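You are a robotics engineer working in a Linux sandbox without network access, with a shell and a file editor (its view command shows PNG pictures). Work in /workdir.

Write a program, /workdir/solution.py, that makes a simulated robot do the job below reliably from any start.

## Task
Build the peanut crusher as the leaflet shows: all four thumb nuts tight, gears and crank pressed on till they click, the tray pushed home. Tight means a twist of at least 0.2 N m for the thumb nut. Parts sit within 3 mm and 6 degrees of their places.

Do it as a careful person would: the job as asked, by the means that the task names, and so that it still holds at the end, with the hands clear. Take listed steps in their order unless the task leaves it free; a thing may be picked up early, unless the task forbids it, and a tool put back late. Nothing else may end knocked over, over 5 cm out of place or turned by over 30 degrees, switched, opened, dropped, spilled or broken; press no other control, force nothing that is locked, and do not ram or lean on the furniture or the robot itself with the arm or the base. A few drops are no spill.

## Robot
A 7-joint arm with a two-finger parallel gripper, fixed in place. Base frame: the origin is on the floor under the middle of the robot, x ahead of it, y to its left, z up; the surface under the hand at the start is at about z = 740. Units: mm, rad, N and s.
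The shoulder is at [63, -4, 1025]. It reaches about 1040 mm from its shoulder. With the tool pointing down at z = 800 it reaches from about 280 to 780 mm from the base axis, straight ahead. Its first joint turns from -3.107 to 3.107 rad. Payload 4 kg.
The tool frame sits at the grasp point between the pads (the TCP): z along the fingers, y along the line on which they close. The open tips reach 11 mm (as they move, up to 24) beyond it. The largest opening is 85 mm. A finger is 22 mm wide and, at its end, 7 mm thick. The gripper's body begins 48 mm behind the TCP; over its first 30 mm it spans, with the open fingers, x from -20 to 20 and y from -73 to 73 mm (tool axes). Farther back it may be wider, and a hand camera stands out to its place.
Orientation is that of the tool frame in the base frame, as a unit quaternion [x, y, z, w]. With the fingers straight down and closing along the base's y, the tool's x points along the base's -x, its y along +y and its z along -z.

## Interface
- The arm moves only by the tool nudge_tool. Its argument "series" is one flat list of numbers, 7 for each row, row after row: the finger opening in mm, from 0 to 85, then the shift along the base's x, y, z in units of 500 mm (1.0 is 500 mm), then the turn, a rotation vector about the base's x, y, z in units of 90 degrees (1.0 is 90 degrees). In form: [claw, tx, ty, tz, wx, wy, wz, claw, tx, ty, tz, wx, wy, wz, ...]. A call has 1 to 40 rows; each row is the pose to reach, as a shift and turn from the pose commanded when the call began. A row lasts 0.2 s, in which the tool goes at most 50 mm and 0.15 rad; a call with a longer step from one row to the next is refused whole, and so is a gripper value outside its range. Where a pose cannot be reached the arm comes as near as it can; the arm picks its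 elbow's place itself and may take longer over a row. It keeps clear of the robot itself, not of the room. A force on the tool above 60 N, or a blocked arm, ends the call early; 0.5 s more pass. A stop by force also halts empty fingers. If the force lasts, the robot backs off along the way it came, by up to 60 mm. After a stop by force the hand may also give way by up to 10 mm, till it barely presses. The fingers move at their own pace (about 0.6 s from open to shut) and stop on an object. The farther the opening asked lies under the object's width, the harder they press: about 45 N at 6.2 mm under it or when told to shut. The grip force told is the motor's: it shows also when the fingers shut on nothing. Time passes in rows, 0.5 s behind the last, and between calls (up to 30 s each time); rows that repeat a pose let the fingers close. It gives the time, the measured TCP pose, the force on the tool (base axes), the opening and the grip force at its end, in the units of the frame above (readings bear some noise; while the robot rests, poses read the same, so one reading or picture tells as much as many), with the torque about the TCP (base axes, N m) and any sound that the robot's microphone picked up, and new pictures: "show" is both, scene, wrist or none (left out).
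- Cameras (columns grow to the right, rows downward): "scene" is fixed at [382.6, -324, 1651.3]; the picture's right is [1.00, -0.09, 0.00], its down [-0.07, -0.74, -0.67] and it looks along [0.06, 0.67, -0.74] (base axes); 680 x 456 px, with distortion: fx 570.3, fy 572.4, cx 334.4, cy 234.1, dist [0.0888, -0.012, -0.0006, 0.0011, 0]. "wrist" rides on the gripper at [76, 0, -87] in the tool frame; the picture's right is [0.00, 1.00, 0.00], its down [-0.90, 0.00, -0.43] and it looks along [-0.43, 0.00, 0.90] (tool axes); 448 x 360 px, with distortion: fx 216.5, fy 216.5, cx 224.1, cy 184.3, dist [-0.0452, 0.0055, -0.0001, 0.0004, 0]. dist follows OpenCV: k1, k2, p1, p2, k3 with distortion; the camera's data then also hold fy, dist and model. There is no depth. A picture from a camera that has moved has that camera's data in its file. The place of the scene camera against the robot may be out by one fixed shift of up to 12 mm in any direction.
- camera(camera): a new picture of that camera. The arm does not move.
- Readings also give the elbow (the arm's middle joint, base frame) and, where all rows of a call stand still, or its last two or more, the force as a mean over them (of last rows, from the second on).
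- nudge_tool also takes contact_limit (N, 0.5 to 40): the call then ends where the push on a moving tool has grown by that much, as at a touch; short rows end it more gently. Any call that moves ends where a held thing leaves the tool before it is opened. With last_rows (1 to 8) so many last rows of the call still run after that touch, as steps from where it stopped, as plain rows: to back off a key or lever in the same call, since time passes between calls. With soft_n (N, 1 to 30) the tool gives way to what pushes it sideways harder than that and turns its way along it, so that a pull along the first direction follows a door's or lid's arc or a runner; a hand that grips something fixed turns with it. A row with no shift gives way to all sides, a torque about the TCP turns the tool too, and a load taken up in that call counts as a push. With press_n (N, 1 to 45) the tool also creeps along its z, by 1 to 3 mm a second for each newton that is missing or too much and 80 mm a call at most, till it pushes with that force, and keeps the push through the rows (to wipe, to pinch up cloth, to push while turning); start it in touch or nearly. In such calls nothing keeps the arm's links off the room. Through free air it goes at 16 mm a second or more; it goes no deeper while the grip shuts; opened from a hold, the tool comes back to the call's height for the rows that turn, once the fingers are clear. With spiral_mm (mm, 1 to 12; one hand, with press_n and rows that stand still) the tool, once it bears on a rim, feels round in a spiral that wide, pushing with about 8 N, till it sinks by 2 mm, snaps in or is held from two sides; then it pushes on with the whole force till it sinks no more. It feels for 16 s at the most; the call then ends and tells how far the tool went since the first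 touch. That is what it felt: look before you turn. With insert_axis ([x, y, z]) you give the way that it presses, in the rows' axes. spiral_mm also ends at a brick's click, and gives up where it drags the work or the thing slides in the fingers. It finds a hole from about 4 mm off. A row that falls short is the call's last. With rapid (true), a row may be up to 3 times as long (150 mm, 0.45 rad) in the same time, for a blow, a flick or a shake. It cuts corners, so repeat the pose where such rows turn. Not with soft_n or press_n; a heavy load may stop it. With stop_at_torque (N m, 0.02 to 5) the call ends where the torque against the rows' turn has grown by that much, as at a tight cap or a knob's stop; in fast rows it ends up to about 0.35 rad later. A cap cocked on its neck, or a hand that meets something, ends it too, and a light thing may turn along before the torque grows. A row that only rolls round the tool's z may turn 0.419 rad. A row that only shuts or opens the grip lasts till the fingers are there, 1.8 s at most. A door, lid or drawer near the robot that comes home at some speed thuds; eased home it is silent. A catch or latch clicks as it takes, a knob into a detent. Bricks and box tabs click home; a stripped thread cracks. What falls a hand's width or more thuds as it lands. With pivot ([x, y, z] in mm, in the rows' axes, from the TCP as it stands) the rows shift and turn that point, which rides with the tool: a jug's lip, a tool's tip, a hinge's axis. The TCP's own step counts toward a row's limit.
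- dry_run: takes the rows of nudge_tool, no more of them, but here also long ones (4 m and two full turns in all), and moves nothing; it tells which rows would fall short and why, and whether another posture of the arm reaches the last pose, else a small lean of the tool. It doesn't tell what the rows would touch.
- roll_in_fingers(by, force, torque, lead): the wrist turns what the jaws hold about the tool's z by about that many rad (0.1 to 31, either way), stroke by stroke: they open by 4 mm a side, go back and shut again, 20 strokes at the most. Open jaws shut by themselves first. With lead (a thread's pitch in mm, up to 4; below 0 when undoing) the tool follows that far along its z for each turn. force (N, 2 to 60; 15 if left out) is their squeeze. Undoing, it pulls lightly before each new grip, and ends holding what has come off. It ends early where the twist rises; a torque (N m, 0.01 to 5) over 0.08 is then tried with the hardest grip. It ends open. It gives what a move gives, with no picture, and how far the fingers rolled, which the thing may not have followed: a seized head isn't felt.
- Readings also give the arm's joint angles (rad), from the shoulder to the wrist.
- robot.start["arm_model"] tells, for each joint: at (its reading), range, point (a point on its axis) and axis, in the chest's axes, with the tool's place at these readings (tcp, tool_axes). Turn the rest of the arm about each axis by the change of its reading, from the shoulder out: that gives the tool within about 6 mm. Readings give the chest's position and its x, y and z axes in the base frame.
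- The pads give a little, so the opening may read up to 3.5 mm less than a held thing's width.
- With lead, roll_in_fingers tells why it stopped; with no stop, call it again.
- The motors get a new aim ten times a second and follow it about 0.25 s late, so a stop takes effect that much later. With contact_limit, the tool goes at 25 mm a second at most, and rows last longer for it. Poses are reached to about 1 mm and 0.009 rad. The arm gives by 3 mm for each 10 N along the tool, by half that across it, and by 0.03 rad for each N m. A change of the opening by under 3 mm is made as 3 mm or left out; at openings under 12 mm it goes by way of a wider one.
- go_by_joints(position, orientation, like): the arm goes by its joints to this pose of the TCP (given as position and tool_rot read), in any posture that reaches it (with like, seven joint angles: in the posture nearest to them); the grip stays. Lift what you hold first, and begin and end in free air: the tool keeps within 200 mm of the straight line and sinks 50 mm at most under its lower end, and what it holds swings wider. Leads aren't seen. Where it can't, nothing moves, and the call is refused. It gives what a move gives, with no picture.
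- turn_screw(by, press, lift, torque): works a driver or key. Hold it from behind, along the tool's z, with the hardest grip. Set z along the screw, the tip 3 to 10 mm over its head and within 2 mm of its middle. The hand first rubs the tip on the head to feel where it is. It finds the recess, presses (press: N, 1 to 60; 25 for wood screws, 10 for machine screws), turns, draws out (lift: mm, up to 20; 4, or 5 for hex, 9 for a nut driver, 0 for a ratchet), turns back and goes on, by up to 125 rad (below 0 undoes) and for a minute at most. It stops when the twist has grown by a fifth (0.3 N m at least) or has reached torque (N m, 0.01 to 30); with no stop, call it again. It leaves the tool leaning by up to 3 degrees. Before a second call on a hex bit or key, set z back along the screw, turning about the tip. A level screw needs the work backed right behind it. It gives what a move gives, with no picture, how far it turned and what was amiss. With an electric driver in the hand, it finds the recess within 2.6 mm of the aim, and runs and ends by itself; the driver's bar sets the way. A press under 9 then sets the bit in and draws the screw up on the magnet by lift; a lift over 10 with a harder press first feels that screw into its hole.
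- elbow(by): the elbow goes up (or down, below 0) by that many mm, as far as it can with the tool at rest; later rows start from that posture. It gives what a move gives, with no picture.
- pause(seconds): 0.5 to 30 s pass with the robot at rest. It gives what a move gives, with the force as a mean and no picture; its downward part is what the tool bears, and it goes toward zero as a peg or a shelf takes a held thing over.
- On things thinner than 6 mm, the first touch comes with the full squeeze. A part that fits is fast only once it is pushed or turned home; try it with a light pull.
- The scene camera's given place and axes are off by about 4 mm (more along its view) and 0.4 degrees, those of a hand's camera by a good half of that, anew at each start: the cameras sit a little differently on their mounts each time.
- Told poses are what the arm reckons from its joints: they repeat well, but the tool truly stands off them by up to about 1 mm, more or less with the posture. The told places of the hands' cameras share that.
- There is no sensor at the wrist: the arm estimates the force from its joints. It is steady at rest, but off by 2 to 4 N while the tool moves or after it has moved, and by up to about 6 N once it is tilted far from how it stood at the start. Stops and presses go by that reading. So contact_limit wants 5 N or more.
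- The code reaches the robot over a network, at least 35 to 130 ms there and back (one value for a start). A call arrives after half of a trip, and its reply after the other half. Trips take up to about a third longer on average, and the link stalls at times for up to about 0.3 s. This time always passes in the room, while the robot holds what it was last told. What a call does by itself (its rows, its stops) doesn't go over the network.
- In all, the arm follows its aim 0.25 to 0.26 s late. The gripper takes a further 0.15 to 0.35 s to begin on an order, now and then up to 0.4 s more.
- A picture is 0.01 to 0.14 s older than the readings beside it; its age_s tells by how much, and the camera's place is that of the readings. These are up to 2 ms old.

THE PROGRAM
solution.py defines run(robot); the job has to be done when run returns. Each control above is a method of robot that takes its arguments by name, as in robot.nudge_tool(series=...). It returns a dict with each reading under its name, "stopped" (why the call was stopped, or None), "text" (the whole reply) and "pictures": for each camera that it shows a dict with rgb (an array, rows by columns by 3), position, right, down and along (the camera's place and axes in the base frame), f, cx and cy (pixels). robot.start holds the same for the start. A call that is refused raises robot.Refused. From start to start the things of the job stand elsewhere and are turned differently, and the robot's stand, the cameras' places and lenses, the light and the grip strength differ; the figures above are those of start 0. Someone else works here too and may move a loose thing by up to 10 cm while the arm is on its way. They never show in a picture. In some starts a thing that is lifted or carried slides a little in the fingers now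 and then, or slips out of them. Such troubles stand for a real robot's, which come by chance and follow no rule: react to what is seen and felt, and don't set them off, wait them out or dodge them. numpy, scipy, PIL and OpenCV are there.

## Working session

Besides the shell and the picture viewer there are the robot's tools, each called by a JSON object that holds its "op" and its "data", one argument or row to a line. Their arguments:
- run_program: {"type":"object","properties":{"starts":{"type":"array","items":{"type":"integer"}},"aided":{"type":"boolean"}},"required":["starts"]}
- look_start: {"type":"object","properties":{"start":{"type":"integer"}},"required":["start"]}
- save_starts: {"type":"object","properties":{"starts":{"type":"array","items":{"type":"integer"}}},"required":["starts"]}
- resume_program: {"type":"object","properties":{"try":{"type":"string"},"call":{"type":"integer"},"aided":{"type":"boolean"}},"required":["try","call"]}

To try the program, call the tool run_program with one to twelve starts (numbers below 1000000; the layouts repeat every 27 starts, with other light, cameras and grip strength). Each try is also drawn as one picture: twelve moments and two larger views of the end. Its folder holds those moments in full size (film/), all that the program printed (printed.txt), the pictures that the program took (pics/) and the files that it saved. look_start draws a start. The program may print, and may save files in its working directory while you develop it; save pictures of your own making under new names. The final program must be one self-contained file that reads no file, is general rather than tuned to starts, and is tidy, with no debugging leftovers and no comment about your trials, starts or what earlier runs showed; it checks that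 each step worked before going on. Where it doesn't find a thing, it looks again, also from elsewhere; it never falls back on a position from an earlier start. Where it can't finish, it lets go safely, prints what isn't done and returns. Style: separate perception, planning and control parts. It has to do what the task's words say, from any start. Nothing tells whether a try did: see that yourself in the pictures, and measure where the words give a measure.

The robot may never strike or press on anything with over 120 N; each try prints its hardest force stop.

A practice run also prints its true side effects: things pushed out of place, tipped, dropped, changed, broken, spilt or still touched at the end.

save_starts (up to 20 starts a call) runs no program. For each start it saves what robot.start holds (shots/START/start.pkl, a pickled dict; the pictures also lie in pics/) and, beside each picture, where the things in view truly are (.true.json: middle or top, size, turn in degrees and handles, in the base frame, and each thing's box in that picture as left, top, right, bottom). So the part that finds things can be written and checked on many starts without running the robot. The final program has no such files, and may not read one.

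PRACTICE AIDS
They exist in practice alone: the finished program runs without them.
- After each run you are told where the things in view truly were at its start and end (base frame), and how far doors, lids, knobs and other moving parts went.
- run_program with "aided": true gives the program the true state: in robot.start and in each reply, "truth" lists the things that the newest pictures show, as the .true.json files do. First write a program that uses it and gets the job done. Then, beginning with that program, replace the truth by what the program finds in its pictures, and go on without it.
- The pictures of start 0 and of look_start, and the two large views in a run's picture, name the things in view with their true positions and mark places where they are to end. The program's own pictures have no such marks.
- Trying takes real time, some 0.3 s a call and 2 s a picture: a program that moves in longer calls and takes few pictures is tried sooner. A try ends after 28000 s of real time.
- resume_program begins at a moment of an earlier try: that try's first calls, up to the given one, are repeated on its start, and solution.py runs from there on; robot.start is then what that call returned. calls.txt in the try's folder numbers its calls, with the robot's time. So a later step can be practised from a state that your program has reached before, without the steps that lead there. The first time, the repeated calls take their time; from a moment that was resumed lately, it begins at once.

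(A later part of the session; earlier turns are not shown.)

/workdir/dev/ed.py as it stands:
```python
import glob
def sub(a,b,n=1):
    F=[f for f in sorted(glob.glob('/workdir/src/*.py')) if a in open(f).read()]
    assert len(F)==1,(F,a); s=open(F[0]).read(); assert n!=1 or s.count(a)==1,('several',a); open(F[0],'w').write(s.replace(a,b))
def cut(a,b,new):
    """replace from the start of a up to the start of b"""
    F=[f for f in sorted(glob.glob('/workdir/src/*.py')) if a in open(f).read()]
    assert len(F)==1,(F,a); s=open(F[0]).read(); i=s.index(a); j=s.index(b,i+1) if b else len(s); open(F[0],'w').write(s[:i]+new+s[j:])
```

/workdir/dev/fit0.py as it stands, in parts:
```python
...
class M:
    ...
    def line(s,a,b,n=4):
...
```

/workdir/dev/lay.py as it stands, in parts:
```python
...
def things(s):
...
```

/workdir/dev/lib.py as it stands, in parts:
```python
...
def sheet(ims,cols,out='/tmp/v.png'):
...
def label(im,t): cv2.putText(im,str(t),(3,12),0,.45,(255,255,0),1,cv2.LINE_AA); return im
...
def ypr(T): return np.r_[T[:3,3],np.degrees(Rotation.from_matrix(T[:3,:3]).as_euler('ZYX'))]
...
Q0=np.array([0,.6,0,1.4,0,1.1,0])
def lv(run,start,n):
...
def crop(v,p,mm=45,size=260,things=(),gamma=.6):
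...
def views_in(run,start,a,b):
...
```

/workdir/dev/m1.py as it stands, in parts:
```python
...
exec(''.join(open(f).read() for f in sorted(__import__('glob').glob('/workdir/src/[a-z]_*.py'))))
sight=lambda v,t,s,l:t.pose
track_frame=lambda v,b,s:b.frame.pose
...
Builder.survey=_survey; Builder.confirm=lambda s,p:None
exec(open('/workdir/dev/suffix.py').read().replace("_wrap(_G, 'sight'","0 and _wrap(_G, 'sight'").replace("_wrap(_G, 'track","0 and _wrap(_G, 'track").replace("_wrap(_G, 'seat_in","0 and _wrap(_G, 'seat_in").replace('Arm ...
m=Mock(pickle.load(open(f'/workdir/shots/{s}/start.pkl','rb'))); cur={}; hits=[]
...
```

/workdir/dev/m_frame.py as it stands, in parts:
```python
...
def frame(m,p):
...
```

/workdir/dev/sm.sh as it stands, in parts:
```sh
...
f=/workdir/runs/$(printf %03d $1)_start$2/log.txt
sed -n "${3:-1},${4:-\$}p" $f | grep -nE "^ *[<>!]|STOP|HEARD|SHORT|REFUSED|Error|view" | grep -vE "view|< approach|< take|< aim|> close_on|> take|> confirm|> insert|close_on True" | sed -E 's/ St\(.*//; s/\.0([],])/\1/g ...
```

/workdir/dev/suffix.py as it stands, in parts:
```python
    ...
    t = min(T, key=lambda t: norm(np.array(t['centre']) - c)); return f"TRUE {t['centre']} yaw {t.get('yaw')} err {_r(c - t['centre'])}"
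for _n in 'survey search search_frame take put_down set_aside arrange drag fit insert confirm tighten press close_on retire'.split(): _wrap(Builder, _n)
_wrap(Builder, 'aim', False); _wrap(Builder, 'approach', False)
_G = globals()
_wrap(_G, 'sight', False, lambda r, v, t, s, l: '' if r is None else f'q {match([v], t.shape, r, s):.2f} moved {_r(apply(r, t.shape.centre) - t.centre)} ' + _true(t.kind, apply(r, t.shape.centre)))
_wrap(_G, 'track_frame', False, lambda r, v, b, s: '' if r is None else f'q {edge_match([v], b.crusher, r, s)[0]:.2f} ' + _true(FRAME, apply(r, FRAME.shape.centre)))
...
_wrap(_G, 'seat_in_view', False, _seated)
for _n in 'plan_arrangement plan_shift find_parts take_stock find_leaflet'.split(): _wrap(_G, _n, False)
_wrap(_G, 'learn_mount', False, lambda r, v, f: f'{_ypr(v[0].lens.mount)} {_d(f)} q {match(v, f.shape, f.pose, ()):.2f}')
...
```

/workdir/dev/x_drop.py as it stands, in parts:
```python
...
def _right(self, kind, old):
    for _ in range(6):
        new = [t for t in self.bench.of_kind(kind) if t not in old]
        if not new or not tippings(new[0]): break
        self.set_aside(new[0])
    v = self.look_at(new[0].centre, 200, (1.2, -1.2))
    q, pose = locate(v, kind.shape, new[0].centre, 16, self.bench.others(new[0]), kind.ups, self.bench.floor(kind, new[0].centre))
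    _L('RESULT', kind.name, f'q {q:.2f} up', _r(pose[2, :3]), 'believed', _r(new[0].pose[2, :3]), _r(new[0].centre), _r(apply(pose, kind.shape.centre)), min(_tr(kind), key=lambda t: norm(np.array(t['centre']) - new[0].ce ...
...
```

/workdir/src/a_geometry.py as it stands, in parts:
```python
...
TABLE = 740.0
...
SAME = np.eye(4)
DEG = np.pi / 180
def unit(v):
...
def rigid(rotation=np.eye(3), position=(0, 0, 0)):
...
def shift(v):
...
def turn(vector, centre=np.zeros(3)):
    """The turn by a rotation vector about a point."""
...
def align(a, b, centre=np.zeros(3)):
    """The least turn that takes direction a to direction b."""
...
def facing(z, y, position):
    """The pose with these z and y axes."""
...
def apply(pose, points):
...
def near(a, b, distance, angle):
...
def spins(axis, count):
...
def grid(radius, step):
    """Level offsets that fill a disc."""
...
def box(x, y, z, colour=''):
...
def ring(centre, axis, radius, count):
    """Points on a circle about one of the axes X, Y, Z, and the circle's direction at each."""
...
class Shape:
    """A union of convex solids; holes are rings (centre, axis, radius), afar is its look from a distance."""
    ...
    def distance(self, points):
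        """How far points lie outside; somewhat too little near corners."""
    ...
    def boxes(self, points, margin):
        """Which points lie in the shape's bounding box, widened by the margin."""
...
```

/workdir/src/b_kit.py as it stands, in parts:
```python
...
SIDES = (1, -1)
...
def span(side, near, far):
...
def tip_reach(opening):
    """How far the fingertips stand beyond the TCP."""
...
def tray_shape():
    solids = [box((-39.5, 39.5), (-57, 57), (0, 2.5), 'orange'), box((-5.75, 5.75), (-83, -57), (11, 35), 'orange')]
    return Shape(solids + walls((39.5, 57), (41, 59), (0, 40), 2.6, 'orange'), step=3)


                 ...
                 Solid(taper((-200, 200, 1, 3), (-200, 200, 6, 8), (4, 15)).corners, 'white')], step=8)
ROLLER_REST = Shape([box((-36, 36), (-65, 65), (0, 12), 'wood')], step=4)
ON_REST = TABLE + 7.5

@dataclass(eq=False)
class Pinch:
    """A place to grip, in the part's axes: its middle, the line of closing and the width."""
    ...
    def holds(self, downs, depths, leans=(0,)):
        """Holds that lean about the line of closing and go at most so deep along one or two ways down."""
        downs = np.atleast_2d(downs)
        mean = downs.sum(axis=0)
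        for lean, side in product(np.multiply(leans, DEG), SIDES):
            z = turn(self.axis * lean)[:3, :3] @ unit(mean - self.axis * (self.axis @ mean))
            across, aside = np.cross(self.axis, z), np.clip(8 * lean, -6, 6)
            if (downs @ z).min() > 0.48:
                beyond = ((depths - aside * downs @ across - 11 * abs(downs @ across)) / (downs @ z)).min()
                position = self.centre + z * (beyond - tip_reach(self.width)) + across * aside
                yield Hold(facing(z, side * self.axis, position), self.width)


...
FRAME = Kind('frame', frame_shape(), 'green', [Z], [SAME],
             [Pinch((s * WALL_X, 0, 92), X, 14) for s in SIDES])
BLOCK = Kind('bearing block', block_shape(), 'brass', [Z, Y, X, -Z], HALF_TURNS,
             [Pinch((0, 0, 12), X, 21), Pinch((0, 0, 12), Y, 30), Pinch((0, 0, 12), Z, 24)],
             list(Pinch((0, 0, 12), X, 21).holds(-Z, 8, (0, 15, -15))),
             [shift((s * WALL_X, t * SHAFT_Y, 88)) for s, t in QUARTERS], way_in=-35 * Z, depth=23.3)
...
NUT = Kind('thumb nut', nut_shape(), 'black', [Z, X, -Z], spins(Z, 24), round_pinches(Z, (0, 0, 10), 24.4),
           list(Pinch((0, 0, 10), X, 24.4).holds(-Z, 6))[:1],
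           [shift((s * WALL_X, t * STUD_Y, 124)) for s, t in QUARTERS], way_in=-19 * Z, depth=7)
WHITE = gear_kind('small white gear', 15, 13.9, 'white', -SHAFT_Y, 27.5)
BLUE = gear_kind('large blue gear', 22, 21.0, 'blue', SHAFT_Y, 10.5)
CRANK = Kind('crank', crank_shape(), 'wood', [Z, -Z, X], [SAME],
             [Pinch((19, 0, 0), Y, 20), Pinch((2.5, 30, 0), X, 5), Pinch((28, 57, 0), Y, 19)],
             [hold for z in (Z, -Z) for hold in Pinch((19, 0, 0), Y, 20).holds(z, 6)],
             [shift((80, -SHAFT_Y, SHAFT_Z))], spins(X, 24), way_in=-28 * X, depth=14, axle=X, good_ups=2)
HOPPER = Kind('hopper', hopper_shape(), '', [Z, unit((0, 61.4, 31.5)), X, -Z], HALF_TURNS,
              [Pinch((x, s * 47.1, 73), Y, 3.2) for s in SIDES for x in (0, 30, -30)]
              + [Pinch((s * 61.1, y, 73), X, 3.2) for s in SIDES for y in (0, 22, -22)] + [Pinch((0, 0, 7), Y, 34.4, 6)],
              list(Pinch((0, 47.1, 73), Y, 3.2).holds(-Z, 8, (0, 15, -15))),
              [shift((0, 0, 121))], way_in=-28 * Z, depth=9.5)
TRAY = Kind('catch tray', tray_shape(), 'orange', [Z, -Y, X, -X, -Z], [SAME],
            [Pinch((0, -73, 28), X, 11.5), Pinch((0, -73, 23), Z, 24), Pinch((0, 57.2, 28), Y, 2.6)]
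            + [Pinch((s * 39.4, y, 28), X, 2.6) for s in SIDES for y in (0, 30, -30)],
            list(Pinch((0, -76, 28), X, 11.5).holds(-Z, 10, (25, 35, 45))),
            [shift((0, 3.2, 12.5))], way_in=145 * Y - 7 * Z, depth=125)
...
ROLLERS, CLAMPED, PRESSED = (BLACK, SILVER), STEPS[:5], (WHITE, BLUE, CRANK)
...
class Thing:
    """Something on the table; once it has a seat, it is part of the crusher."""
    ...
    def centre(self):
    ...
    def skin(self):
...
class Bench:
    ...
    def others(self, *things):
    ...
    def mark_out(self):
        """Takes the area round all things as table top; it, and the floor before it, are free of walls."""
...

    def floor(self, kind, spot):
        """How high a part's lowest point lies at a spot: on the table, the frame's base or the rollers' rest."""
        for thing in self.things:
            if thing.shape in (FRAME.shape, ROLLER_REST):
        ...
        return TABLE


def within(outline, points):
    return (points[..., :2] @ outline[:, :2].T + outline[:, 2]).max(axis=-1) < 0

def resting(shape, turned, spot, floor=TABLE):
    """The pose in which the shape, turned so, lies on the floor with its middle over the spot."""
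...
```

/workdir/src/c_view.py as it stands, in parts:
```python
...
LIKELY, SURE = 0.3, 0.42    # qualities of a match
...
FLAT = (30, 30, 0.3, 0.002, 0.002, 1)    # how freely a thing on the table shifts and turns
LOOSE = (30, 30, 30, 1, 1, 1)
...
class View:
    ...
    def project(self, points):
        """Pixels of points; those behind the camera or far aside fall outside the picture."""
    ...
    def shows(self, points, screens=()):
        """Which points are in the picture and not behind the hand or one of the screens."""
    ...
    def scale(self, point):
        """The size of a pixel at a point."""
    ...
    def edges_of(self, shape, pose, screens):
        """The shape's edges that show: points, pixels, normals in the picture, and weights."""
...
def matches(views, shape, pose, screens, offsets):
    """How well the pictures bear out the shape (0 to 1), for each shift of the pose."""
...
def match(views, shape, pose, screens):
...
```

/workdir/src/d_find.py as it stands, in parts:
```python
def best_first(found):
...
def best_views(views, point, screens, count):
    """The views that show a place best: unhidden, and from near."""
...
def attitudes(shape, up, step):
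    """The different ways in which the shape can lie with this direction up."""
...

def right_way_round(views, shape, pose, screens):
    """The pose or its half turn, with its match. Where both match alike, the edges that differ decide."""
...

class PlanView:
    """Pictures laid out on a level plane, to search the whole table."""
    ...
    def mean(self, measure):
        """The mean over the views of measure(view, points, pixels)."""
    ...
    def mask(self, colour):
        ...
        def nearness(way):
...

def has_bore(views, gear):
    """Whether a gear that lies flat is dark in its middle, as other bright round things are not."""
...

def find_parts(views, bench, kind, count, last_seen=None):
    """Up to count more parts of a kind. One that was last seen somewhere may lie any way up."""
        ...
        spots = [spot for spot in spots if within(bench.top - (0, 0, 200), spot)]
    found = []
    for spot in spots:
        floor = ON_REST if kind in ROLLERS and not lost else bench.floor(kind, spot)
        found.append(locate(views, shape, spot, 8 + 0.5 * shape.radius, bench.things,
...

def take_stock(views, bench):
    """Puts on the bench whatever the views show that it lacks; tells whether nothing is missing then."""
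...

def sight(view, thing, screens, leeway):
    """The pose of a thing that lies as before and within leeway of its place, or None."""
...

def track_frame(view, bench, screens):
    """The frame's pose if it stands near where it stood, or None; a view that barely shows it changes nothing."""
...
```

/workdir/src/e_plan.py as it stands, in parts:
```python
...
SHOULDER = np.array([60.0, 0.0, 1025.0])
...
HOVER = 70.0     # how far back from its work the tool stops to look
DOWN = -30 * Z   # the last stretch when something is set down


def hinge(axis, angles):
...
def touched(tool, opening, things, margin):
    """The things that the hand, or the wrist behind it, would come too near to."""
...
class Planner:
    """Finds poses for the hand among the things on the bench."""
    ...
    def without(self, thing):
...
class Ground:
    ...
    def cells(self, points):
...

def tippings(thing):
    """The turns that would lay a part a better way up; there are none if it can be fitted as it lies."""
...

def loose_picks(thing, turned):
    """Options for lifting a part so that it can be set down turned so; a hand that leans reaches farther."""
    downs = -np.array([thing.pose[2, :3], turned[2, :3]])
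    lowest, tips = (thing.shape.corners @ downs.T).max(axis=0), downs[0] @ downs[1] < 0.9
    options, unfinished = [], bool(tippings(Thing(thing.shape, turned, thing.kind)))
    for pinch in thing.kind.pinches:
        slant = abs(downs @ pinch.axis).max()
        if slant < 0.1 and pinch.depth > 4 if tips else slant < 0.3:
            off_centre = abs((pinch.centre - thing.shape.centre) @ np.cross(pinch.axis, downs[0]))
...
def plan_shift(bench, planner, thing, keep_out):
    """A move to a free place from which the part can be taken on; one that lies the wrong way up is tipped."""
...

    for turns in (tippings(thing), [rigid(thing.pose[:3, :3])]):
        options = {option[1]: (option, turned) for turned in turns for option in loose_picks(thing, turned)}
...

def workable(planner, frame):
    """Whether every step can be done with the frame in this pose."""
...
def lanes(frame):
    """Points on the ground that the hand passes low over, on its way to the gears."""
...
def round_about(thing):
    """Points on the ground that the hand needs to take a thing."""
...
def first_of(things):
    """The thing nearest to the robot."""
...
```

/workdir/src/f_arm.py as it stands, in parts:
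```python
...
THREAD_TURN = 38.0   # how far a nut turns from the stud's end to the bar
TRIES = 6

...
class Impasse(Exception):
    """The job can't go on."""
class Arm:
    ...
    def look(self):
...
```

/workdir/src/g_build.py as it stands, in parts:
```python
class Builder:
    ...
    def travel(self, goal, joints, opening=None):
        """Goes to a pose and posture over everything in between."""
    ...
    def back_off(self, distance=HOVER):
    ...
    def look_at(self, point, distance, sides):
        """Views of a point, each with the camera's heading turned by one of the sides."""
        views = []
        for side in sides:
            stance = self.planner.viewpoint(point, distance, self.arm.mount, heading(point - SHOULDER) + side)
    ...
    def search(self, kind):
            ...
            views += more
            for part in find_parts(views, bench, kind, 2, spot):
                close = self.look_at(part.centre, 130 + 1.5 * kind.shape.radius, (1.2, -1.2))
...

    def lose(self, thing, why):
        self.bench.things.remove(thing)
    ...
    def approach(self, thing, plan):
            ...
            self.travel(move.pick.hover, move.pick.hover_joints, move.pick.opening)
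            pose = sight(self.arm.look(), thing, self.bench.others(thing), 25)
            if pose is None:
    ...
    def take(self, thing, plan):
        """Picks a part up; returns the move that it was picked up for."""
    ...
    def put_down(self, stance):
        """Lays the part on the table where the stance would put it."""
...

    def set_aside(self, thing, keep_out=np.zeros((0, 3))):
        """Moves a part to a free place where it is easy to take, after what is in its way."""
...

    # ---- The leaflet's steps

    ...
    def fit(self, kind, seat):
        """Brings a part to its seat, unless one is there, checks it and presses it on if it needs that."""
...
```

View /tmp/v.png

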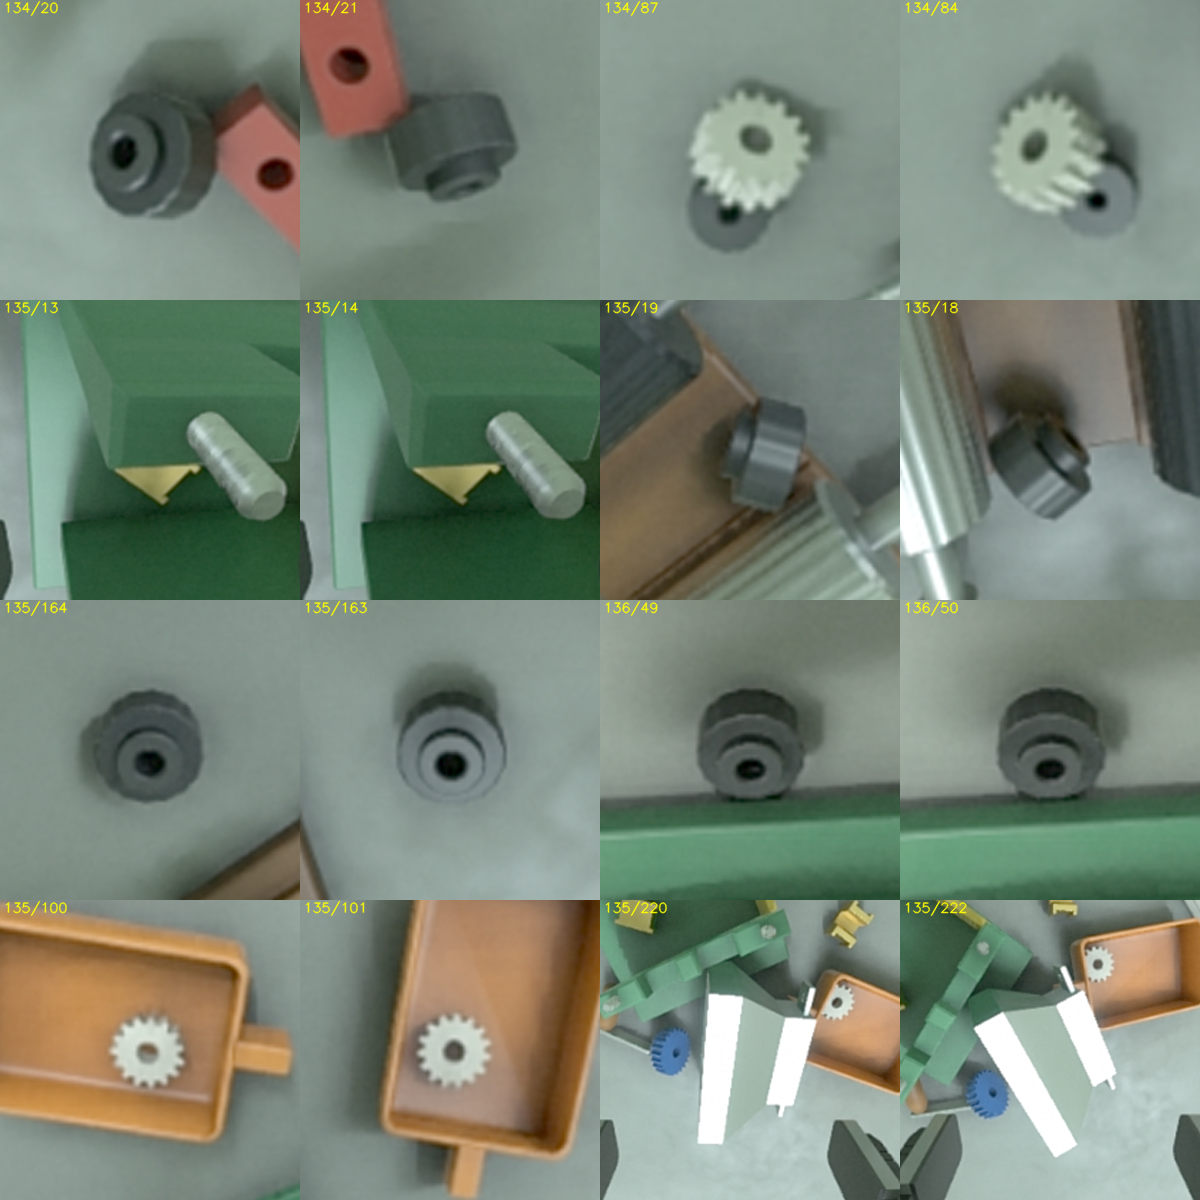

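```bash
cd /workdir/dev && f() { sed -n "$2,$3p" /workdir/runs/029_start$1/log.txt | sed -E 's/ q\[[^]]*\]//g; s/\.0([],])/\1/g; s/, /,/g; s/-0([],])/0\1/g; s/stopped in row/r/; s/the force on the tool changed.*/touch/' | cut -c1-${4:-200}; }; f 135 910 934; echo; f 134 186 230 | grep -vE "^ *#" | cut -c1-210; echo; f 135 455 507 | grep -vE "^ *#|view"; grep -n -A12 "DROPPED bearing block \[253" /workdir/runs/029_start135/log.txt | head -0; sed -n 507p /workdir/runs/029_start135/log.txt | cut -c200-600
```

```text
 #617 t1506 JOINTS err[0.7,-0.4,0.3] dq0.05  p[392.8,599.9,803.4] F[-1.7,0,-1.3] w84.6
 #618 t1507 2r o85 d[-0.1,0.1,-5.8] err[-0.4,0.6,-0.1]  p[391.7,600.9,797.2] F[-1.6,-0.6,-0.7] w84.6
 view 164
> set_aside thumb nut@[401.7,601.2,755.6,-177.7,0,180]
 < plan_shift Move(thumb nut@[401.7,601.2,755.6,-177.7,0,180] St([380.4,606,767.4,-12.7,-45,-180] o42 c4.7 b[]) St([512.1,179.7,774,137.3,45,180] o42 c4.1 b[])) (0.3s) 
 > take thumb nut@[401.7,601.2,755.6,-177.7,0,180]
   < plan_shift Move(thumb nut@[401.7,601.2,755.6,-177.7,0,180] St([380.4,606,767.4,-12.7,-45,-180] o42 c4.7 b[]) St([512.1,179.7,774,137.3,45,180] o42 c4.1 b[])) (0.3s) 
   #620 t1510 4r o42 d[0,0,0] err[-0.2,0.5,0.1]  p[391.8,600.9,797.4] F[-1.5,-0.6,-0.8] w42.9
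   #621 t1511 2r o42 d[-0.2,0.4,22.9] err[-0.2,0.2,0.2]  p[391.6,601.1,820.4] F[-1.3,1.6,-0.7] w42.9
   #622 t1513 JOINTS err[-0.4,-0.1,0.2] dq0.06  p[362.4,587.9,824.1] F[-0.8,0.6,-2.4] w42.9
   #623 t1515 JOINTS err[0.1,0.1,-0.6] dq0.03  p[332.2,616.9,827.7] F[-0.2,2.3,-2.1] w42.9
   #624 t1516 2r o42 d[0,0,-11.3] err[0.2,-0.2,0.2]  p[332.3,616.6,817.1] F[0.2,1.9,-2.7] w42.9
   view 165
   < sight [401.7,601.7,755.7,-178.7,0,180] (0.1s) q 0.75 moved [0,0.5,0.1] TRUE [402,602,747] yaw -60.0 err [-0.3,-0.3,1.2]
   < plan_shift Move(thumb nut@[401.7,601.7,755.7,-178.7,0,180] St([380.5,606.8,767.5,-13.7,-45,-180] o42 c4.6 b[]) St([541.7,187.8,774,-103.7,45,-180] o42 c4.5 b[])) (0.3s) 
  < approach Move(thumb nut@[401.7,601.7,755.7,-178.7,0,180] St([380.5,606.8,767.5,-13.7,-45,-180] o42 c4.6 b[]) St([541.7,187.8,774,-103.7,45,-180] o42 c4.5 b[])) (0.8s) 
  > close_on thumb nut@[401.7,601.7,755.7,-178.7,0,180] St([380.5,606.8,767.5,-13.7,-45,-180] o42 c4.6 b[])
   #626 t1518 3r o42 d[27.8,-4.9,-28.2] err[0,-0.3,0.1]  p[359.9,611.6,788.8] F[0.7,0.5,-2.3] w42.9
   #627 t1520 5r o42 d[20.6,-5,-21.2] err[-0.2,0.3,0] {'contact_limit': 10} p[380.3,607.1,767.5] F[1,1.9,-2.7] w42.9
   #628 t1522 4r o17 d[0,0,0] err[-0.4,0.4,0.3]  p[380.1,607.3,767.8] F[0.8,1.8,-2.6] w17.6
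   #629 t1523 4r o42 d[0,0,0] err[-0.3,0.4,0.2]  p[380.1,607.4,767.8] F[0.6,1.6,-3] w42.9
   #630 t1525 5r o42 d[-48.2,12.3,49.8] err[-0.3,0.5,0.4]  p[331.8,619.8,817.8] F[0.3,1.2,-2.5] w42.9
  < close_on False (0.0s) 
 ! take Setback the thumb nut was missed
! set_aside Setback the thumb nut was missed

  < track_grip [-11,5.7,37.6,179.7,45.1,-90.1] (0.1s) q 0.62 slid [0.32,-0.29,-0.78] [0.1,-0.1,-0.2]
> set_aside clamp bar@[595.5,157.3,802,169.1,0,90]
 < plan_shift Move(clamp bar@[595.5,157.3,802,169.1,0,90] St([600,180.6,803.6,79.1,30,-180] o34 c2.9 b[]) St([636.3,-33.9,763.7,79.1,-60,-180] o34 c2.0 b[])) (0.2s) 
 > take clamp bar@[595.5,157.3,802,169.1,0,90]
   < plan_shift Move(clamp bar@[595.5,157.3,802,169.1,0,90] St([600,180.6,803.6,79.1,30,-180] o34 c2.9 b[]) St([636.3,-33.9,763.7,79.1,-60,-180] o34 c2.0 b[])) (0.2s) 
   view 31
   < sight [598.3,166.4,802.4,-11.3,-0.1,90] (0.7s) q 0.73 moved [-1.3,-12,0.4] TRUE [599,169,802] yaw 169.0 err [-2.8,-13.1,0.4]
   < plan_shift Move(clamp bar@[598.3,166.4,802.4,-11.3,-0.1,90] St([593,139.9,848.5,78.9,-45,179.8] o34 c1.9 b[]) St([621.7,31.2,767.1,108.9,45,180] o34 c2.3 b[])) (0.3s) 
   view 32
   < sight [596,156.8,802.3,167.7,-0.1,90] (0.6s) q 0.72 moved [2.1,11.4,-0.2] TRUE [599,169,802] yaw 169.0 err [-0.7,-1.7,0.3]
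   < plan_shift Move(clamp bar@[596,156.8,802.3,167.7,-0.1,90] St([601.1,180,803.8,77.8,30,-179.9] o34 c2.8 b[]) St([636.3,-53.9,763.8,77.8,-60,-180] o34 c1.7 b[])) (0.2s) 
   view 33
   < sight [599,169.3,803.2,-12.1,-0.2,90.1] (0.7s) q 0.74 moved [-1.5,-8.5,0.9] TRUE [599,169,802] yaw 169.0 err [-2.2,-10.2,1.1]
   < plan_shift Move(clamp bar@[599,169.3,803.2,-12.1,-0.2,90.1] St([593.2,142.8,849.2,78.1,-45,179.7] o34 c2.0 b[]) St([622.3,31.4,767.1,108.1,45,180] o34 c2.3 b[])) (0.3s) 
   view 34
   < sight [595.7,156.7,803,168.1,-0.2,90.1] (0.6s) q 0.73 moved [1.1,8.5,-0.1] TRUE [599,169,802] yaw 169.0 err [-1.1,-1.7,1]
   < plan_shift Move(clamp bar@[595.7,156.7,803,168.1,-0.2,90.1] St([600.5,180,804.6,78.2,30.1,-179.8] o34 c2.8 b[]) St([636.3,-53.9,763.7,78.3,-60.1,180] o34 c1.7 b[])) (0.3s) 
  ! approach Setback can't settle on a way to take the clamp bar
 ! take Setback can't settle on a way to take the clamp bar
! set_aside Setback can't settle on a way to take the clamp bar

 < find_parts [] (2.4s) 
 < find_parts [bearing block@[9.3,574.5,739.9,91.8,0,0]] (6.1s) 
 < find_parts [bearing block@[9.4,573.5,740,91.4,0,0]] (7.4s) 
 < find_parts [bearing block@[11.4,573.3,740.9,92.1,0,0]] (9.0s) 
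 < find_parts [bearing block@[11.5,573.3,740.4,92.1,0,0]] (11.6s) 
! search Impasse can't find a bearing block
FAILED bearing block can't find a bearing block [{'centre': [629,454,752],'size': [21,30,24],'yaw': 178,'tilt': 0,'foot_top_z': [740,764]},{'centre': [470,368,764],'size': [21,30,24],'yaw': 106,'tilt'
, 'size': [21.0, 30.0, 24.0], 'yaw': 106.0, 'tilt': 180, 'foot_top_z': [752.0, 776.0]}, {'centre': [11.0, 574.0, 752.0], 'size': [21.0, 30.0, 24.0], 'yaw': 92.0, 'tilt': 0, 'foot_top_z': [740.0, 764.0]}, {'centre': [93.0, 558.0, 752.0], 'size': [21.0, 30.0, 24.0], 'yaw': -154.0, 'tilt': 0, 'foot_top_z': [740.0, 764.0]}]
```

```bash
cd /workdir/dev && python3 - <<'EOF'
exec(open('lib.py').read())
ims=[]
for sp in [(28,128,73),(28,130,78),(28,133,81)]:
    v=lv(*sp); r=[t for t in v.bench.things if t.shape is ROLLER_REST][0]
    if v.shows(r.centre[None])[0]:
        # orthographic resample at z=12 and z=7.5
        for z in (7.5,12):
            g=np.stack(np.broadcast_arrays(np.arange(-45,45,.25)[:,None],np.arange(-80,80,.25)[None],z),-1)
            px=v.project(apply(r.pose,g)).astype(np.float32); im=cv2.remap((255*(v.rgb/255)**.6).astype(np.uint8),px,None,cv2.INTER_CUBIC)
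            for y in range(-70,71,10): cv2.line(im,(int((y+80)*4),0),(int((y+80)*4),14),(255,0,255),1)
            ims.append(label(im,f'{v.tag} z{z} eye {apply(inv(r.pose),v.eye).round()}'))
        print(ypr(r.pose),[t for t in v.truth if 'rest' in t['name'] or 'roller' in t['name']][:1])
sheet(ims,2)
EOF
```

```text
[426.62 278.83 739.86 -44.26  -0.     0.  ] [{'name': 'long silver roller', 'centre': [616.0, 169.0, 841.0], 'size': [35.0, 35.0, 155.0], 'yaw': 158.0, 'tilt': 90, 'foot_top_z': [817.0, 866.0]}]
[408.97 296.89 740.18 -70.13   0.01   0.  ] [{'name': 'long silver roller', 'centre': [618.0, 174.0, 841.0], 'size': [35.0, 35.0, 155.0], 'yaw': 180.0, 'tilt': 90, 'foot_top_z': [817.0, 866.0]}]
[412.17 -57.43 740.18 -98.22   0.     0.  ] [{'name': 'long silver roller', 'centre': [507.0, -250.0, 841.0], 'size': [35.0, 35.0, 155.0], 'yaw': 93.0, 'tilt': 90, 'foot_top_z': [817.0, 866.0]}]
```

View /tmp/v.png

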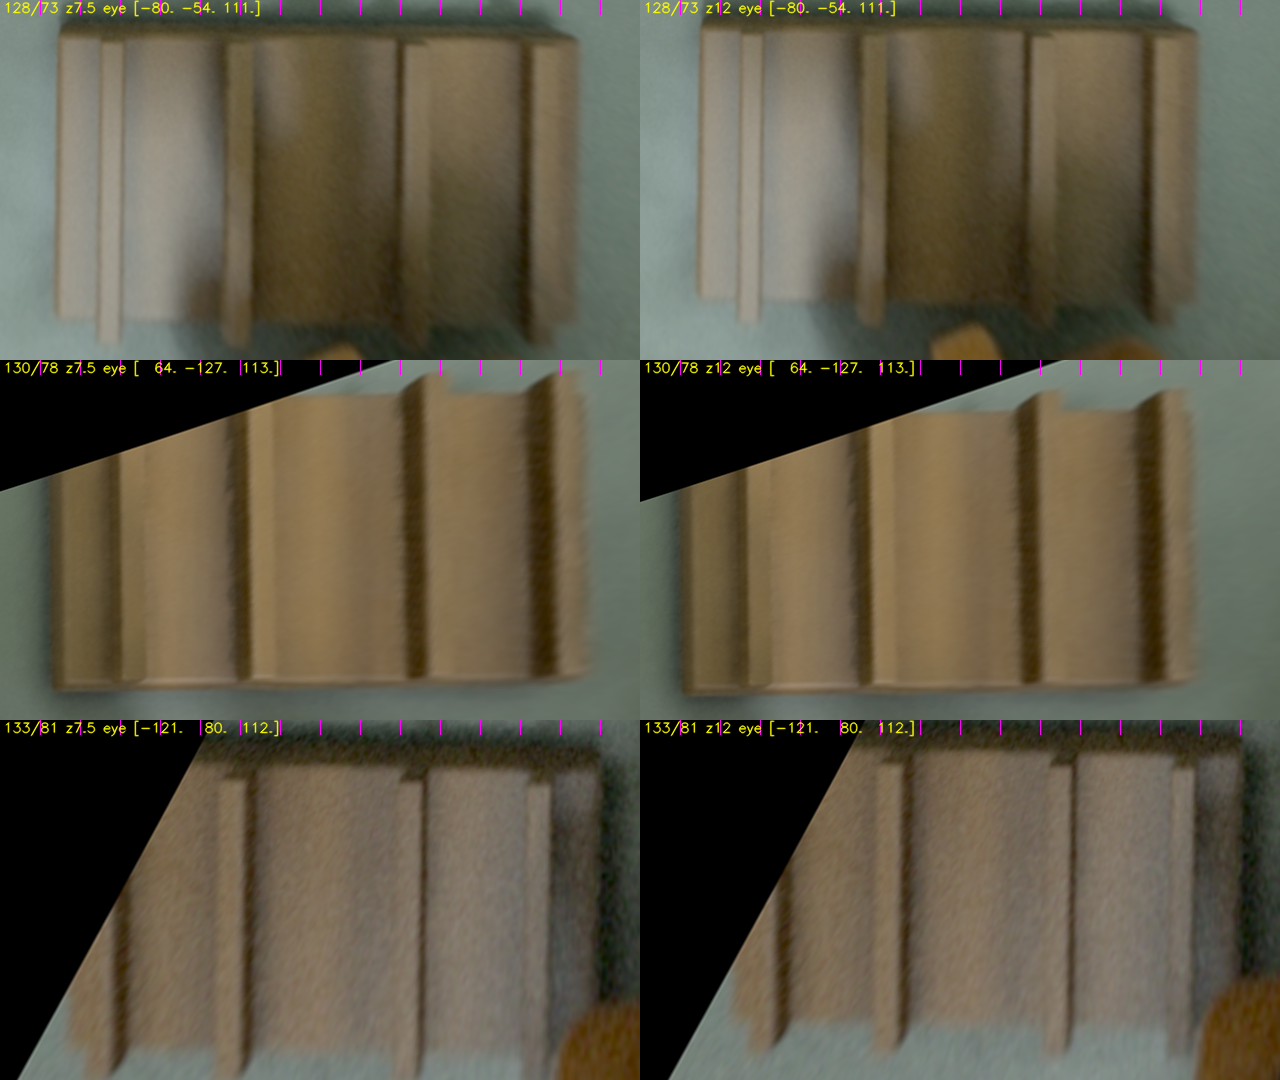

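```bash
cd /workdir/dev && python3 - <<'EOF'
from ed import *
sub('''ROLLER_REST = Shape([box((-36, 36), (-65, 65), (0, 12), 'wood')], step=4)''',
    '''ROLLER_REST = Shape([box((-36, 36), (-65, 65), (0, 7.5), 'wood')]
                    + [box((-36, 36), span(s, y, y + 6), (7.5, 12.5), 'wood') for s in SIDES for y in (18, 49)], step=3)''')
sub('''(-57, 57), (0, 2.5), 'orange')''','''(-57, 57), (0, 3.5), 'orange')''')
cut('''            across, aside = np.cross(self.axis, z), np.clip(8 * lean, -6, 6)''','''@dataclass(eq=False)
class Hold''','''            across = np.cross(self.axis, z)
            room = depths - 11 * abs(downs @ across)
            if np.ptp(downs @ across) > 0.5:
                beyond, aside = np.linalg.solve(downs @ np.column_stack([z, across]), room)
            else:
                aside = np.clip(8 * lean, -6, 6)
                beyond = ((room - aside * downs @ across) / (downs @ z)).min()
            if (downs @ z).min() > 0.48 and beyond > -1 and abs(aside) < 9.5:
                position = self.centre + z * (beyond - tip_reach(self.width)) + across * aside
                yield Hold(facing(z, side * self.axis, position), self.width)


''')
cut('''    def floor(self, kind, spot):''','''def within(''','''    def floors(self, spot):
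        """The heights that a part near a spot may lie at: on the table, in the frame or tray, or on the rest."""
        decks = [thing for thing in self.things if thing.shape in (FRAME.shape, TRAY.shape, ROLLER_REST)
                 and thing.shape.boxes(apply(inv(thing.pose), spot), 15)]
        return [TABLE] + [TABLE + thing.shape.solids[0].corners[:, 2].max() for thing in decks]


''')
cut('''def right_way_round(''','''class PlanView''','''def likelier(views, shape, pose, rival, screens):
    """Of two poses the better, with its match. Where both match alike, the edges that differ decide."""
    def distinct(pose, rival):
        found, length = 0, 5
        for view in views:
            points, pixels, normals, weights = view.edges_of(shape, pose, screens)
            weights = weights * (abs(shape.distance(apply(inv(rival), points))) > 2)
            found, length = found + view.nearness(pixels, normals) @ weights, length + weights.sum()
        return found / length

    qualities = [match(views, shape, either, screens) for either in (pose, rival)]
    lead = qualities[1] - qualities[0] - 0.02
    if abs(lead) < 0.1 and not near(pose, rival, 4, 0.5):
        lead = distinct(rival, pose) - max(distinct(pose, rival) + 0.02, LIKELY)
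    return (qualities[1], rival) if lead > 0 else (qualities[0], pose)


def right_way_round(views, shape, pose, screens):
    return likelier(views, shape, pose, fit(views, shape, turn(Z * np.pi, pose[:3, 3]) @ pose, screens), screens)


def locate(views, shape, spot, leeway, screens, ups=(Z,), floors=(TABLE,), spread=FLAT):
    """How well the shape fits at best, lying within leeway of the spot, and its pose there."""
    spot = np.array([*spot[:2], max(floors) + 10])
    views = best_views(views, spot, screens, 3)
    if not views:
        return 0, SAME
    pixel = views[0].scale(spot)
    offsets = np.vstack([grid(leeway, max(1.5 * pixel, leeway / 22)) + (floor - TABLE) * Z for floor in floors])

    def lying(up):
        guesses = []
        for turned in attitudes(shape, up, np.clip(4 * pixel / shape.radius, 4 * DEG, 15 * DEG)):
            pose = resting(shape, turned, spot)
            scores = matches(views[:2], shape, pose, screens, offsets)
            guesses.append((scores.max(), shift(offsets[scores.argmax()]) @ pose))
        poses = [fit(views, shape, pose, screens, spread) for _, pose in best_first(guesses)[:6]]
        return right_way_round(views, shape, max(poses, key=lambda pose: match(views, shape, pose, screens)), screens)

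    def evidence(found):
        return (found[0] - LIKELY) * sum(view.edges_of(shape, found[1], screens)[3].sum() for view in views)

    return max(map(lying, ups), key=lambda found: evidence(found) if found[0] > LIKELY else found[0] - 1)


def slants(kind):
    """The directions that may point up when a part leans on something."""
    angle, found = np.clip(12 / kind.shape.radius, 12 * DEG, 35 * DEG), []
    for up, spin in product(kind.ups, spins(Z, 8)):
        slant = (align(Z, up) @ spin @ turn(X * angle))[:3, 2]
        if not any(twin[:3, :3] @ slant @ other > np.cos(0.8 * angle) for twin in kind.twins for other in found):
            found.append(slant)
    return found


def locate_fallen(views, bench, kind, spot):
    """Like locate, for a part that may lie any way up, or lean on something near it."""
    found = locate(views, kind.shape, spot, 16, bench.things, kind.ups, bench.floors(spot))
    if found[0] < 0.68 and any(thing.shape.boxes(apply(inv(thing.pose), spot), kind.shape.radius + 10)
                               for thing in bench.things):
        quality, pose = locate(views, kind.shape, spot, 16, bench.things, slants(kind), bench.floors(spot), LOOSE)
        found = best_first([found, (quality - 0.06, pose)])[0]
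    return found


''')
cut('''    found = []
    for spot in spots:
        floor =''','''def take_stock''','''    found = [locate(views, shape, spot, 8 + 0.5 * shape.radius, bench.things, kind.ups if lost else kind.ups[:1],
                    bench.floors(spot) if lost else [ON_REST if kind in ROLLERS else TABLE]) for spot in spots]
    parts = []
    for quality, pose in best_first(found):
        part = Thing(shape, pose, kind)
        inside = [other.shape.distance(points) < 0 if lost else other.shape.boxes(points, 0)
                  for other in bench.things + parts for points in [apply(inv(other.pose), part.skin)]]
        real = quality > (0.2 if lost else SURE if kind.colour else LIKELY)
        if real and all(mask.mean() < 0.25 for mask in inside) and (lost or has_bore(views, part)):
            parts.append(part)
    return parts[:count]


''')
cut('''def has_bore(''','''def find_parts''','''def has_bore(views, part):
    """Whether the white gear, where it lies flat, is dark in its middle, as other bright round things are not."""
    def brightness(view, points):
        return np.median(view.rgb[view.cells(view.project(points))])

    top = part.centre + 6 * Z
    return part.kind is not WHITE or abs(part.pose[2, 2]) < 0.97 or any(
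        brightness(view, top + grid(3, 1.5)) < 0.75 * brightness(view, ring(top, Z, 10, 16)[0])
        for view in best_views(views, top, (), 2))


''')
cut('''def sight(view''','''def track_frame''','''def sight(views, thing, screens):
    """The pose of a part that lies near its place, most likely the same way up as before; or None."""
    shape, floors = thing.shape, [thing.skin[:, 2].min()]
    kept = fit(views, shape, thing.pose, screens, reaches=(6, 5, 4, 3, 2, 2, 1.5, 1.5))
    rival = locate(views, shape, thing.centre, 25, screens, [thing.pose[2, :3]], floors)[1]
    quality, pose = likelier(views, shape, right_way_round(views, shape, kept, screens)[1], rival, screens)
    if quality < 0.55:
        tipped = locate(views, shape, thing.centre, 25, screens, thing.kind.ups, floors)
        quality, pose = tipped if tipped[0] > max(quality + 0.12, 0.5) else (quality, pose)
    return pose if quality > LIKELY else None


''')
# planning
cut('''def tippings(thing):''','''def loose_picks''','''def ways_up(thing):
    """Where a part's ups point as it lies, and the number of the one that points most nearly up."""
    kind = thing.kind
    ups = np.array([[(thing.pose @ twin)[:3, :3] @ up for twin in kind.twins] for up in kind.ups])
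    return ups, ups[..., 2].max(axis=1).argmax()


def levelled(thing):
    """The turn of a part when it lies at rest, most nearly as it lies now."""
    ups, rank = ways_up(thing)
    return align(ups[rank, ups[rank, :, 2].argmax()], Z) @ rigid(thing.pose[:3, :3])


def tippings(thing):
    """The turns that would lay a part a better way up; there are none if it can be fitted as it lies."""
    ups, rank = ways_up(thing)
    better = np.unique(ups[:rank * (rank >= thing.kind.good_ups)].reshape(-1, 3).round(4), axis=0)
    return [align(up, Z) @ rigid(thing.pose[:3, :3]) for up in better if up[2] > -0.1]


''')
sub('''for turns in (tippings(thing), [rigid(thing.pose[:3, :3])]):''','''for turns in (tippings(thing), [levelled(thing)]):''')
sub('''downs[0] @ downs[1] < 0.9
''','''downs[0] @ downs[1] < 0.8
''')
sub('''        if slant < 0.1 and pinch.depth > 4 if tips else slant < 0.3:''','''        if slant < (0.15 if tips else 0.35):''')
sub('''def workable(planner, frame):''','''def plan_nudge(bench, planner, thing):
    """A stance of the shut fingers behind a part; on the way to its start they push it toward open ground."""
    planner, own = planner.without(thing), thing.skin - thing.centre
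    low, high = own[:, 2].min(), own[:, 2].max()
    points = np.vstack([other.skin for other in planner.things]) - thing.centre
    loose = np.concatenate([np.full(len(other.skin), other.loose) for other in planner.things])
    raised = (points[:, 2] > low + 3) & (points[:, 2] < low + 130)
    strokes = []
    for spin, length in product(spins(Z, 24), (25, 50, 90, 140)):
        (ahead, aside, up), size = (points[raised] @ spin[:3, :3]).T, abs(own @ spin[:3, :3]).max(axis=0)
        in_way = (ahead > 0) & (ahead < length + size[0]) & (abs(aside) < size[1] - 3) & (up < high)
        gap = np.hypot(ahead - length, aside).min() - thing.shape.radius
        outside = not within(bench.top, thing.centre + length * spin[:3, 0])
        if loose[raised][in_way].all():
            strokes.append((-length / 100 - max(35 - gap, 0) / 8 - 4 * in_way.any() - 6 * outside, (spin, length)))
    outward, stances = unit((thing.centre - SHOULDER) * (1, 1, 0)), []
    for worth, (spin, length) in best_first(strokes)[:40]:
        options = []
        for lean, roll in product((0, 30 * DEG), spins(Z, 4)):
            tool = turn(np.cross(outward, Z) * lean) @ spin @ roll @ turn(X * np.pi) @ shift(-tip_reach(SHUT) * Z)
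            height = low + np.clip(0.3 * (high - low), 3.5, 8) + 11 * np.sin(lean)
            tools = (shift(thing.centre + height * Z - back * spin[:3, 0]) @ tool for back in range(10, 130, 3))
            tool = next((tool for tool in tools if not any(
                touched(tool @ shift(-back * Z), SHUT, [thing], 2) for back in (0, 20))), None)
            options += [] if tool is None else [(SAME, Hold(tool, SHUT), 3 * lean + abs(roll[1, 1]) / -2 - worth)]
        stances.append(planner.stance(options, -(length + 3) * spin[:3, 0], margin=1.5))
    return min(filter(None, stances), key=lambda stance: stance.cost, default=None)


def workable(planner, frame):''')
sub('''DOWN = -30 * Z   # the last stretch when something is set down
''','''DOWN = -30 * Z   # the last stretch when something is set down
SHUT = 2.0       # the opening of fingers that push
''')
# control
cut('''            for part in find_parts(views, bench, kind, 2, spot):''','''    def lose(self''','''            for part in find_parts(views, bench, kind, 3, spot):
                if sum(norm(part.centre - other) < 20 for other in checked) < 2:
                    checked.append(part.centre)
                    close = self.look_at(part.centre, 130 + 1.5 * kind.shape.radius, (1.2, -1.2))
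                    close = close if len(close) > 1 else close + views
                    quality, part.pose = locate_fallen(close, bench, kind, part.centre)
                    if quality > SURE and has_bore(close, part):
                        return self.regain(part, close)
        raise Impasse(f"can't find a {kind.name}")

    def regain(self, part, views):
        """Puts a part that was missing back on the bench; it may have moved what lies next to it."""
        bench = self.bench
        bench.things.append(part)
        del self.last_seen[part.kind]
        for thing in bench.others(part):
            if thing.loose and norm(thing.centre - part.centre) < thing.shape.radius + part.shape.radius + 15:
                pose = sight(views[:2], thing, bench.others(thing))
                thing.pose = thing.pose if pose is None else pose

''')
sub('''        views = []
        for more in rounds:''','''        views, checked = [], []
        for more in rounds:''')
sub('''pose = sight(self.arm.look(), thing, self.bench.others(thing), 25)''','''pose = sight([self.arm.look()], thing, self.bench.others(thing))''')
cut('''    def set_aside(self''','''    # ---- The leaflet's steps''','''    def set_aside(self, thing, keep_out=np.zeros((0, 3)), waiting=()):
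        """Moves a part to a free place where it is easy to take, or first what is in its way."""
        bench = self.bench

        def plan():
            return plan_shift(bench, self.planner, thing, np.vstack([keep_out, lanes(bench.frame.pose)]))

        move = plan()
        if not move or move.blockers & set(waiting):
            self.nudge(thing)
        elif move.blockers:
            self.set_aside(first_of(move.blockers), np.vstack([keep_out, round_about(thing)]), (*waiting, thing))
        else:
            self.put_down(self.take(thing, plan).place)

    def nudge(self, thing):
        """Pushes a part that the fingers can't get round toward open ground."""
        arm, stance = self.arm, plan_nudge(self.bench, self.planner, thing)
        if not stance:
            raise Impasse(f"can't get hold of a {thing.kind.name}")
        self.travel(stance.hover, stance.hover_joints, SHUT)
        arm.move(stance.tool, step=8, contact_limit=6)
        before = arm.tool
        arm.move(shift((stance.start - stance.tool)[:3, 3] + 0.5 * Z) @ before, step=6, contact_limit=10)
        thing.pose = shift((arm.tool - before)[:3, 3]) @ thing.pose
        self.back_off()
        self.lose(thing, 'had to be pushed clear')

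''')
sub('''TRIES = 6''','''TRIES = 10''')
s=open('suffix.py').read()
s=s.replace("lambda r, v, t, s, l: '' if r is None else f'q {match([v], t.shape, r, s):.2f}","lambda r, v, t, s: '' if r is None else f'q {match(v, t.shape, r, s):.2f}").replace("'survey search ","'survey nudge search ").replace("'plan_arrangement plan_shift ","'plan_arrangement plan_nudge locate_fallen plan_shift ")
open('suffix.py','w').write(s)
s=open('m1.py').read().replace('sight=lambda v,t,s,l:','sight=lambda v,t,s:'); open('m1.py','w').write(s)
s=open('x_drop.py').read().replace("q, pose = locate(v, kind.shape, new[0].centre, 16, self.bench.others(new[0]), kind.ups, self.bench.floor(kind, new[0].centre))","q, pose = locate(v, kind.shape, new[0].centre, 16, self.bench.others(new[0]), kind.ups, self.bench.floors(new[0].centre))"); open('x_drop.py','w').write(s)
EOF
cat > lf.py <<'EOF'
exec(open('lib.py').read())
cases=[(134,105,126,NUT,(468,319,753)),(134,704,759,WHITE,(356,99,754)),(135,61,79,BLOCK,(470,368,764)),(135,101,196,NUT,(343,502,760)),(135,895,933,NUT,(402,602,747)),(135,615,670,WHITE,(667,336,750)),(135,747,802,BLUE,None),(135,1326,1398,HOPPER,(607,327,794)),(134,782,836,CRANK,None),(136,342,377,NUT,None)]
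ims=[]
for s,a,b,kind,p in cases[int(sys.argv[1])::2]:
    V=[lv(29,s,k) for k in views_in(29,s,a,b)]; bench=V[0].bench; t0=time.time()
    spot=V[0].d['tool'][:3,3]; spot=np.array(p,float) if p else V[0].eye+V[0].pose[:3,2]*330
    F=find_parts(V[:2],bench,kind,3,spot); t1=time.time()
    print(s,kind.name,p,[f.centre.round() for f in F],'%.0fs'%(t1-t0))
    if not F: continue
    C=best_views(V,F[0].centre,bench.things,2)
    q,pose=locate_fallen(C,bench,kind,F[0].centre); t=Thing(kind.shape,pose,kind); t2=time.time()
    bench.things.append(t); bench.mark_out(); P=Planner(bench.things,bench.fence,Q0); m=plan_shift(bench,P,t,lanes(bench.frame.pose)); t3=time.time(); n=plan_nudge(bench,P,t)
    print('   ',round(q,2),t.centre,'up',pose[2,:3],'%.0fs'%(t2-t1),'shift',m and [b.kind.name for b in m.blockers],'%.0fs'%(t3-t2),'nudge',n and ((n.start-n.tool)[:3,3].round(),round(n.cost,1),len(n.blockers)),'%.0fs'%(time.time()-t3),flush=True)
    ims+=[crop(v,t.centre,kind.shape.radius*1.6,240,[t]) for v in C]
sheet(ims,6,f'/tmp/v{sys.argv[1]}.png')
EOF
(python3 lf.py 0 > /tmp/a.txt 2>&1 &  python3 lf.py 1 > /tmp/b.txt 2>&1; wait); cat /tmp/a.txt /tmp/b.txt | sed 's/array//g; s/  */ /g'; python3 -c "
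from PIL import Image
a,b=Image.open('/tmp/v0.png'),Image.open('/tmp/v1.png'); c=Image.new('RGB',(a.width,a.height+b.height)); c.paste(a,(0,0)); c.paste(b,(0,a.height)); c.save('/tmp/v.png')"
```

```text
134 thumb nut (468, 319, 753) [([470., 319., 748.]), ([183., 230., 752.]), ([171., -91., 752.])] 13s
 0.6 [467.07 318.16 754.31] up [ 0.78 0.05 -0.62] 3s shift [] 1s nudge (([-24., 90., 0.]), np.float64(1.1), 0) 1s
135 bearing block (470, 368, 764) [([469., 368., 767.]), ([304., 539., 752.])] 10s
 0.51 [468.89 364.03 768.33] up [0.49 0.87 0.09] 8s shift None 0s nudge (([-20., -20., 0.]), np.float64(2.7), 0) 2s
135 thumb nut (402, 602, 747) [([403., 602., 748.]), ([343., 504., 760.]), ([154., 403., 752.])] 12s
 0.8 [401.66 601.21 748.08] up [ 0. 0. -1.] 1s shift [] 1s nudge (([ 7., 27., 0.]), np.float64(0.4), 0) 1s
135 large blue gear None [([537., 285., 746.])] 1s
 0.66 [551.12 278.42 761.93] up [ 0.85 -0.03 -0.52] 2s shift [] 0s nudge (([26., 46., 0.]), np.float64(14.2), 1) 2s
134 crank None [([ 453., -247., 750.]), ([ 495., -225., 754.]), ([ 483., -201., 754.])] 18s
 0.57 [ 464.49 -240.99 750.11] up [ 0. 0. -1.] 14s shift ['catch tray'] 1s nudge (([-101., 101., 0.]), np.float64(8.5), 0) 2s
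134 small white gear (356, 99, 754) [([ 81., -16., 757.]), ([232., -94., 757.]), ([234., 214., 746.])] 4s
 0.56 [ 73.83 -19.18 756.69] up [ 1. -0. 0.] 0s shift None 0s nudge None 1s
135 thumb nut (343, 502, 760) [([343., 501., 760.]), ([276., 542., 752.]), ([330., 469., 752.])] 11s
 0.66 [343.12 499.89 760.52] up [ 1. -0. 0.] 3s shift None 0s nudge (([ 14., -24., 0.]), np.float64(4.5), 0) 1s
135 small white gear (667, 336, 750) [([668., 335., 750.])] 5s
 0.46 [667.89 335.51 749.49] up [ 0. -0. 1.] 2s shift ['catch tray'] 1s nudge (([27., -7., 0.]), np.float64(12.7), 1) 2s
135 hopper (607, 327, 794) [([612., 320., 803.]), ([553., 302., 803.]), ([683., 375., 781.])] 81s
 0.36 [609.87 324.13 810.99] up [ 0.98 -0.22 0.01] 23s shift None 4s nudge None 4s
136 thumb nut None [([530., 301., 748.]), ([696., 260., 756.]), ([668., 242., 752.])] 12s
 0.76 [529.63 302.2 747.76] up [-0. 0. -1.] 1s shift ['crank', 'bearing block'] 0s nudge (([ 47., -81., 0.]), np.float64(5.7), 0) 1s
```

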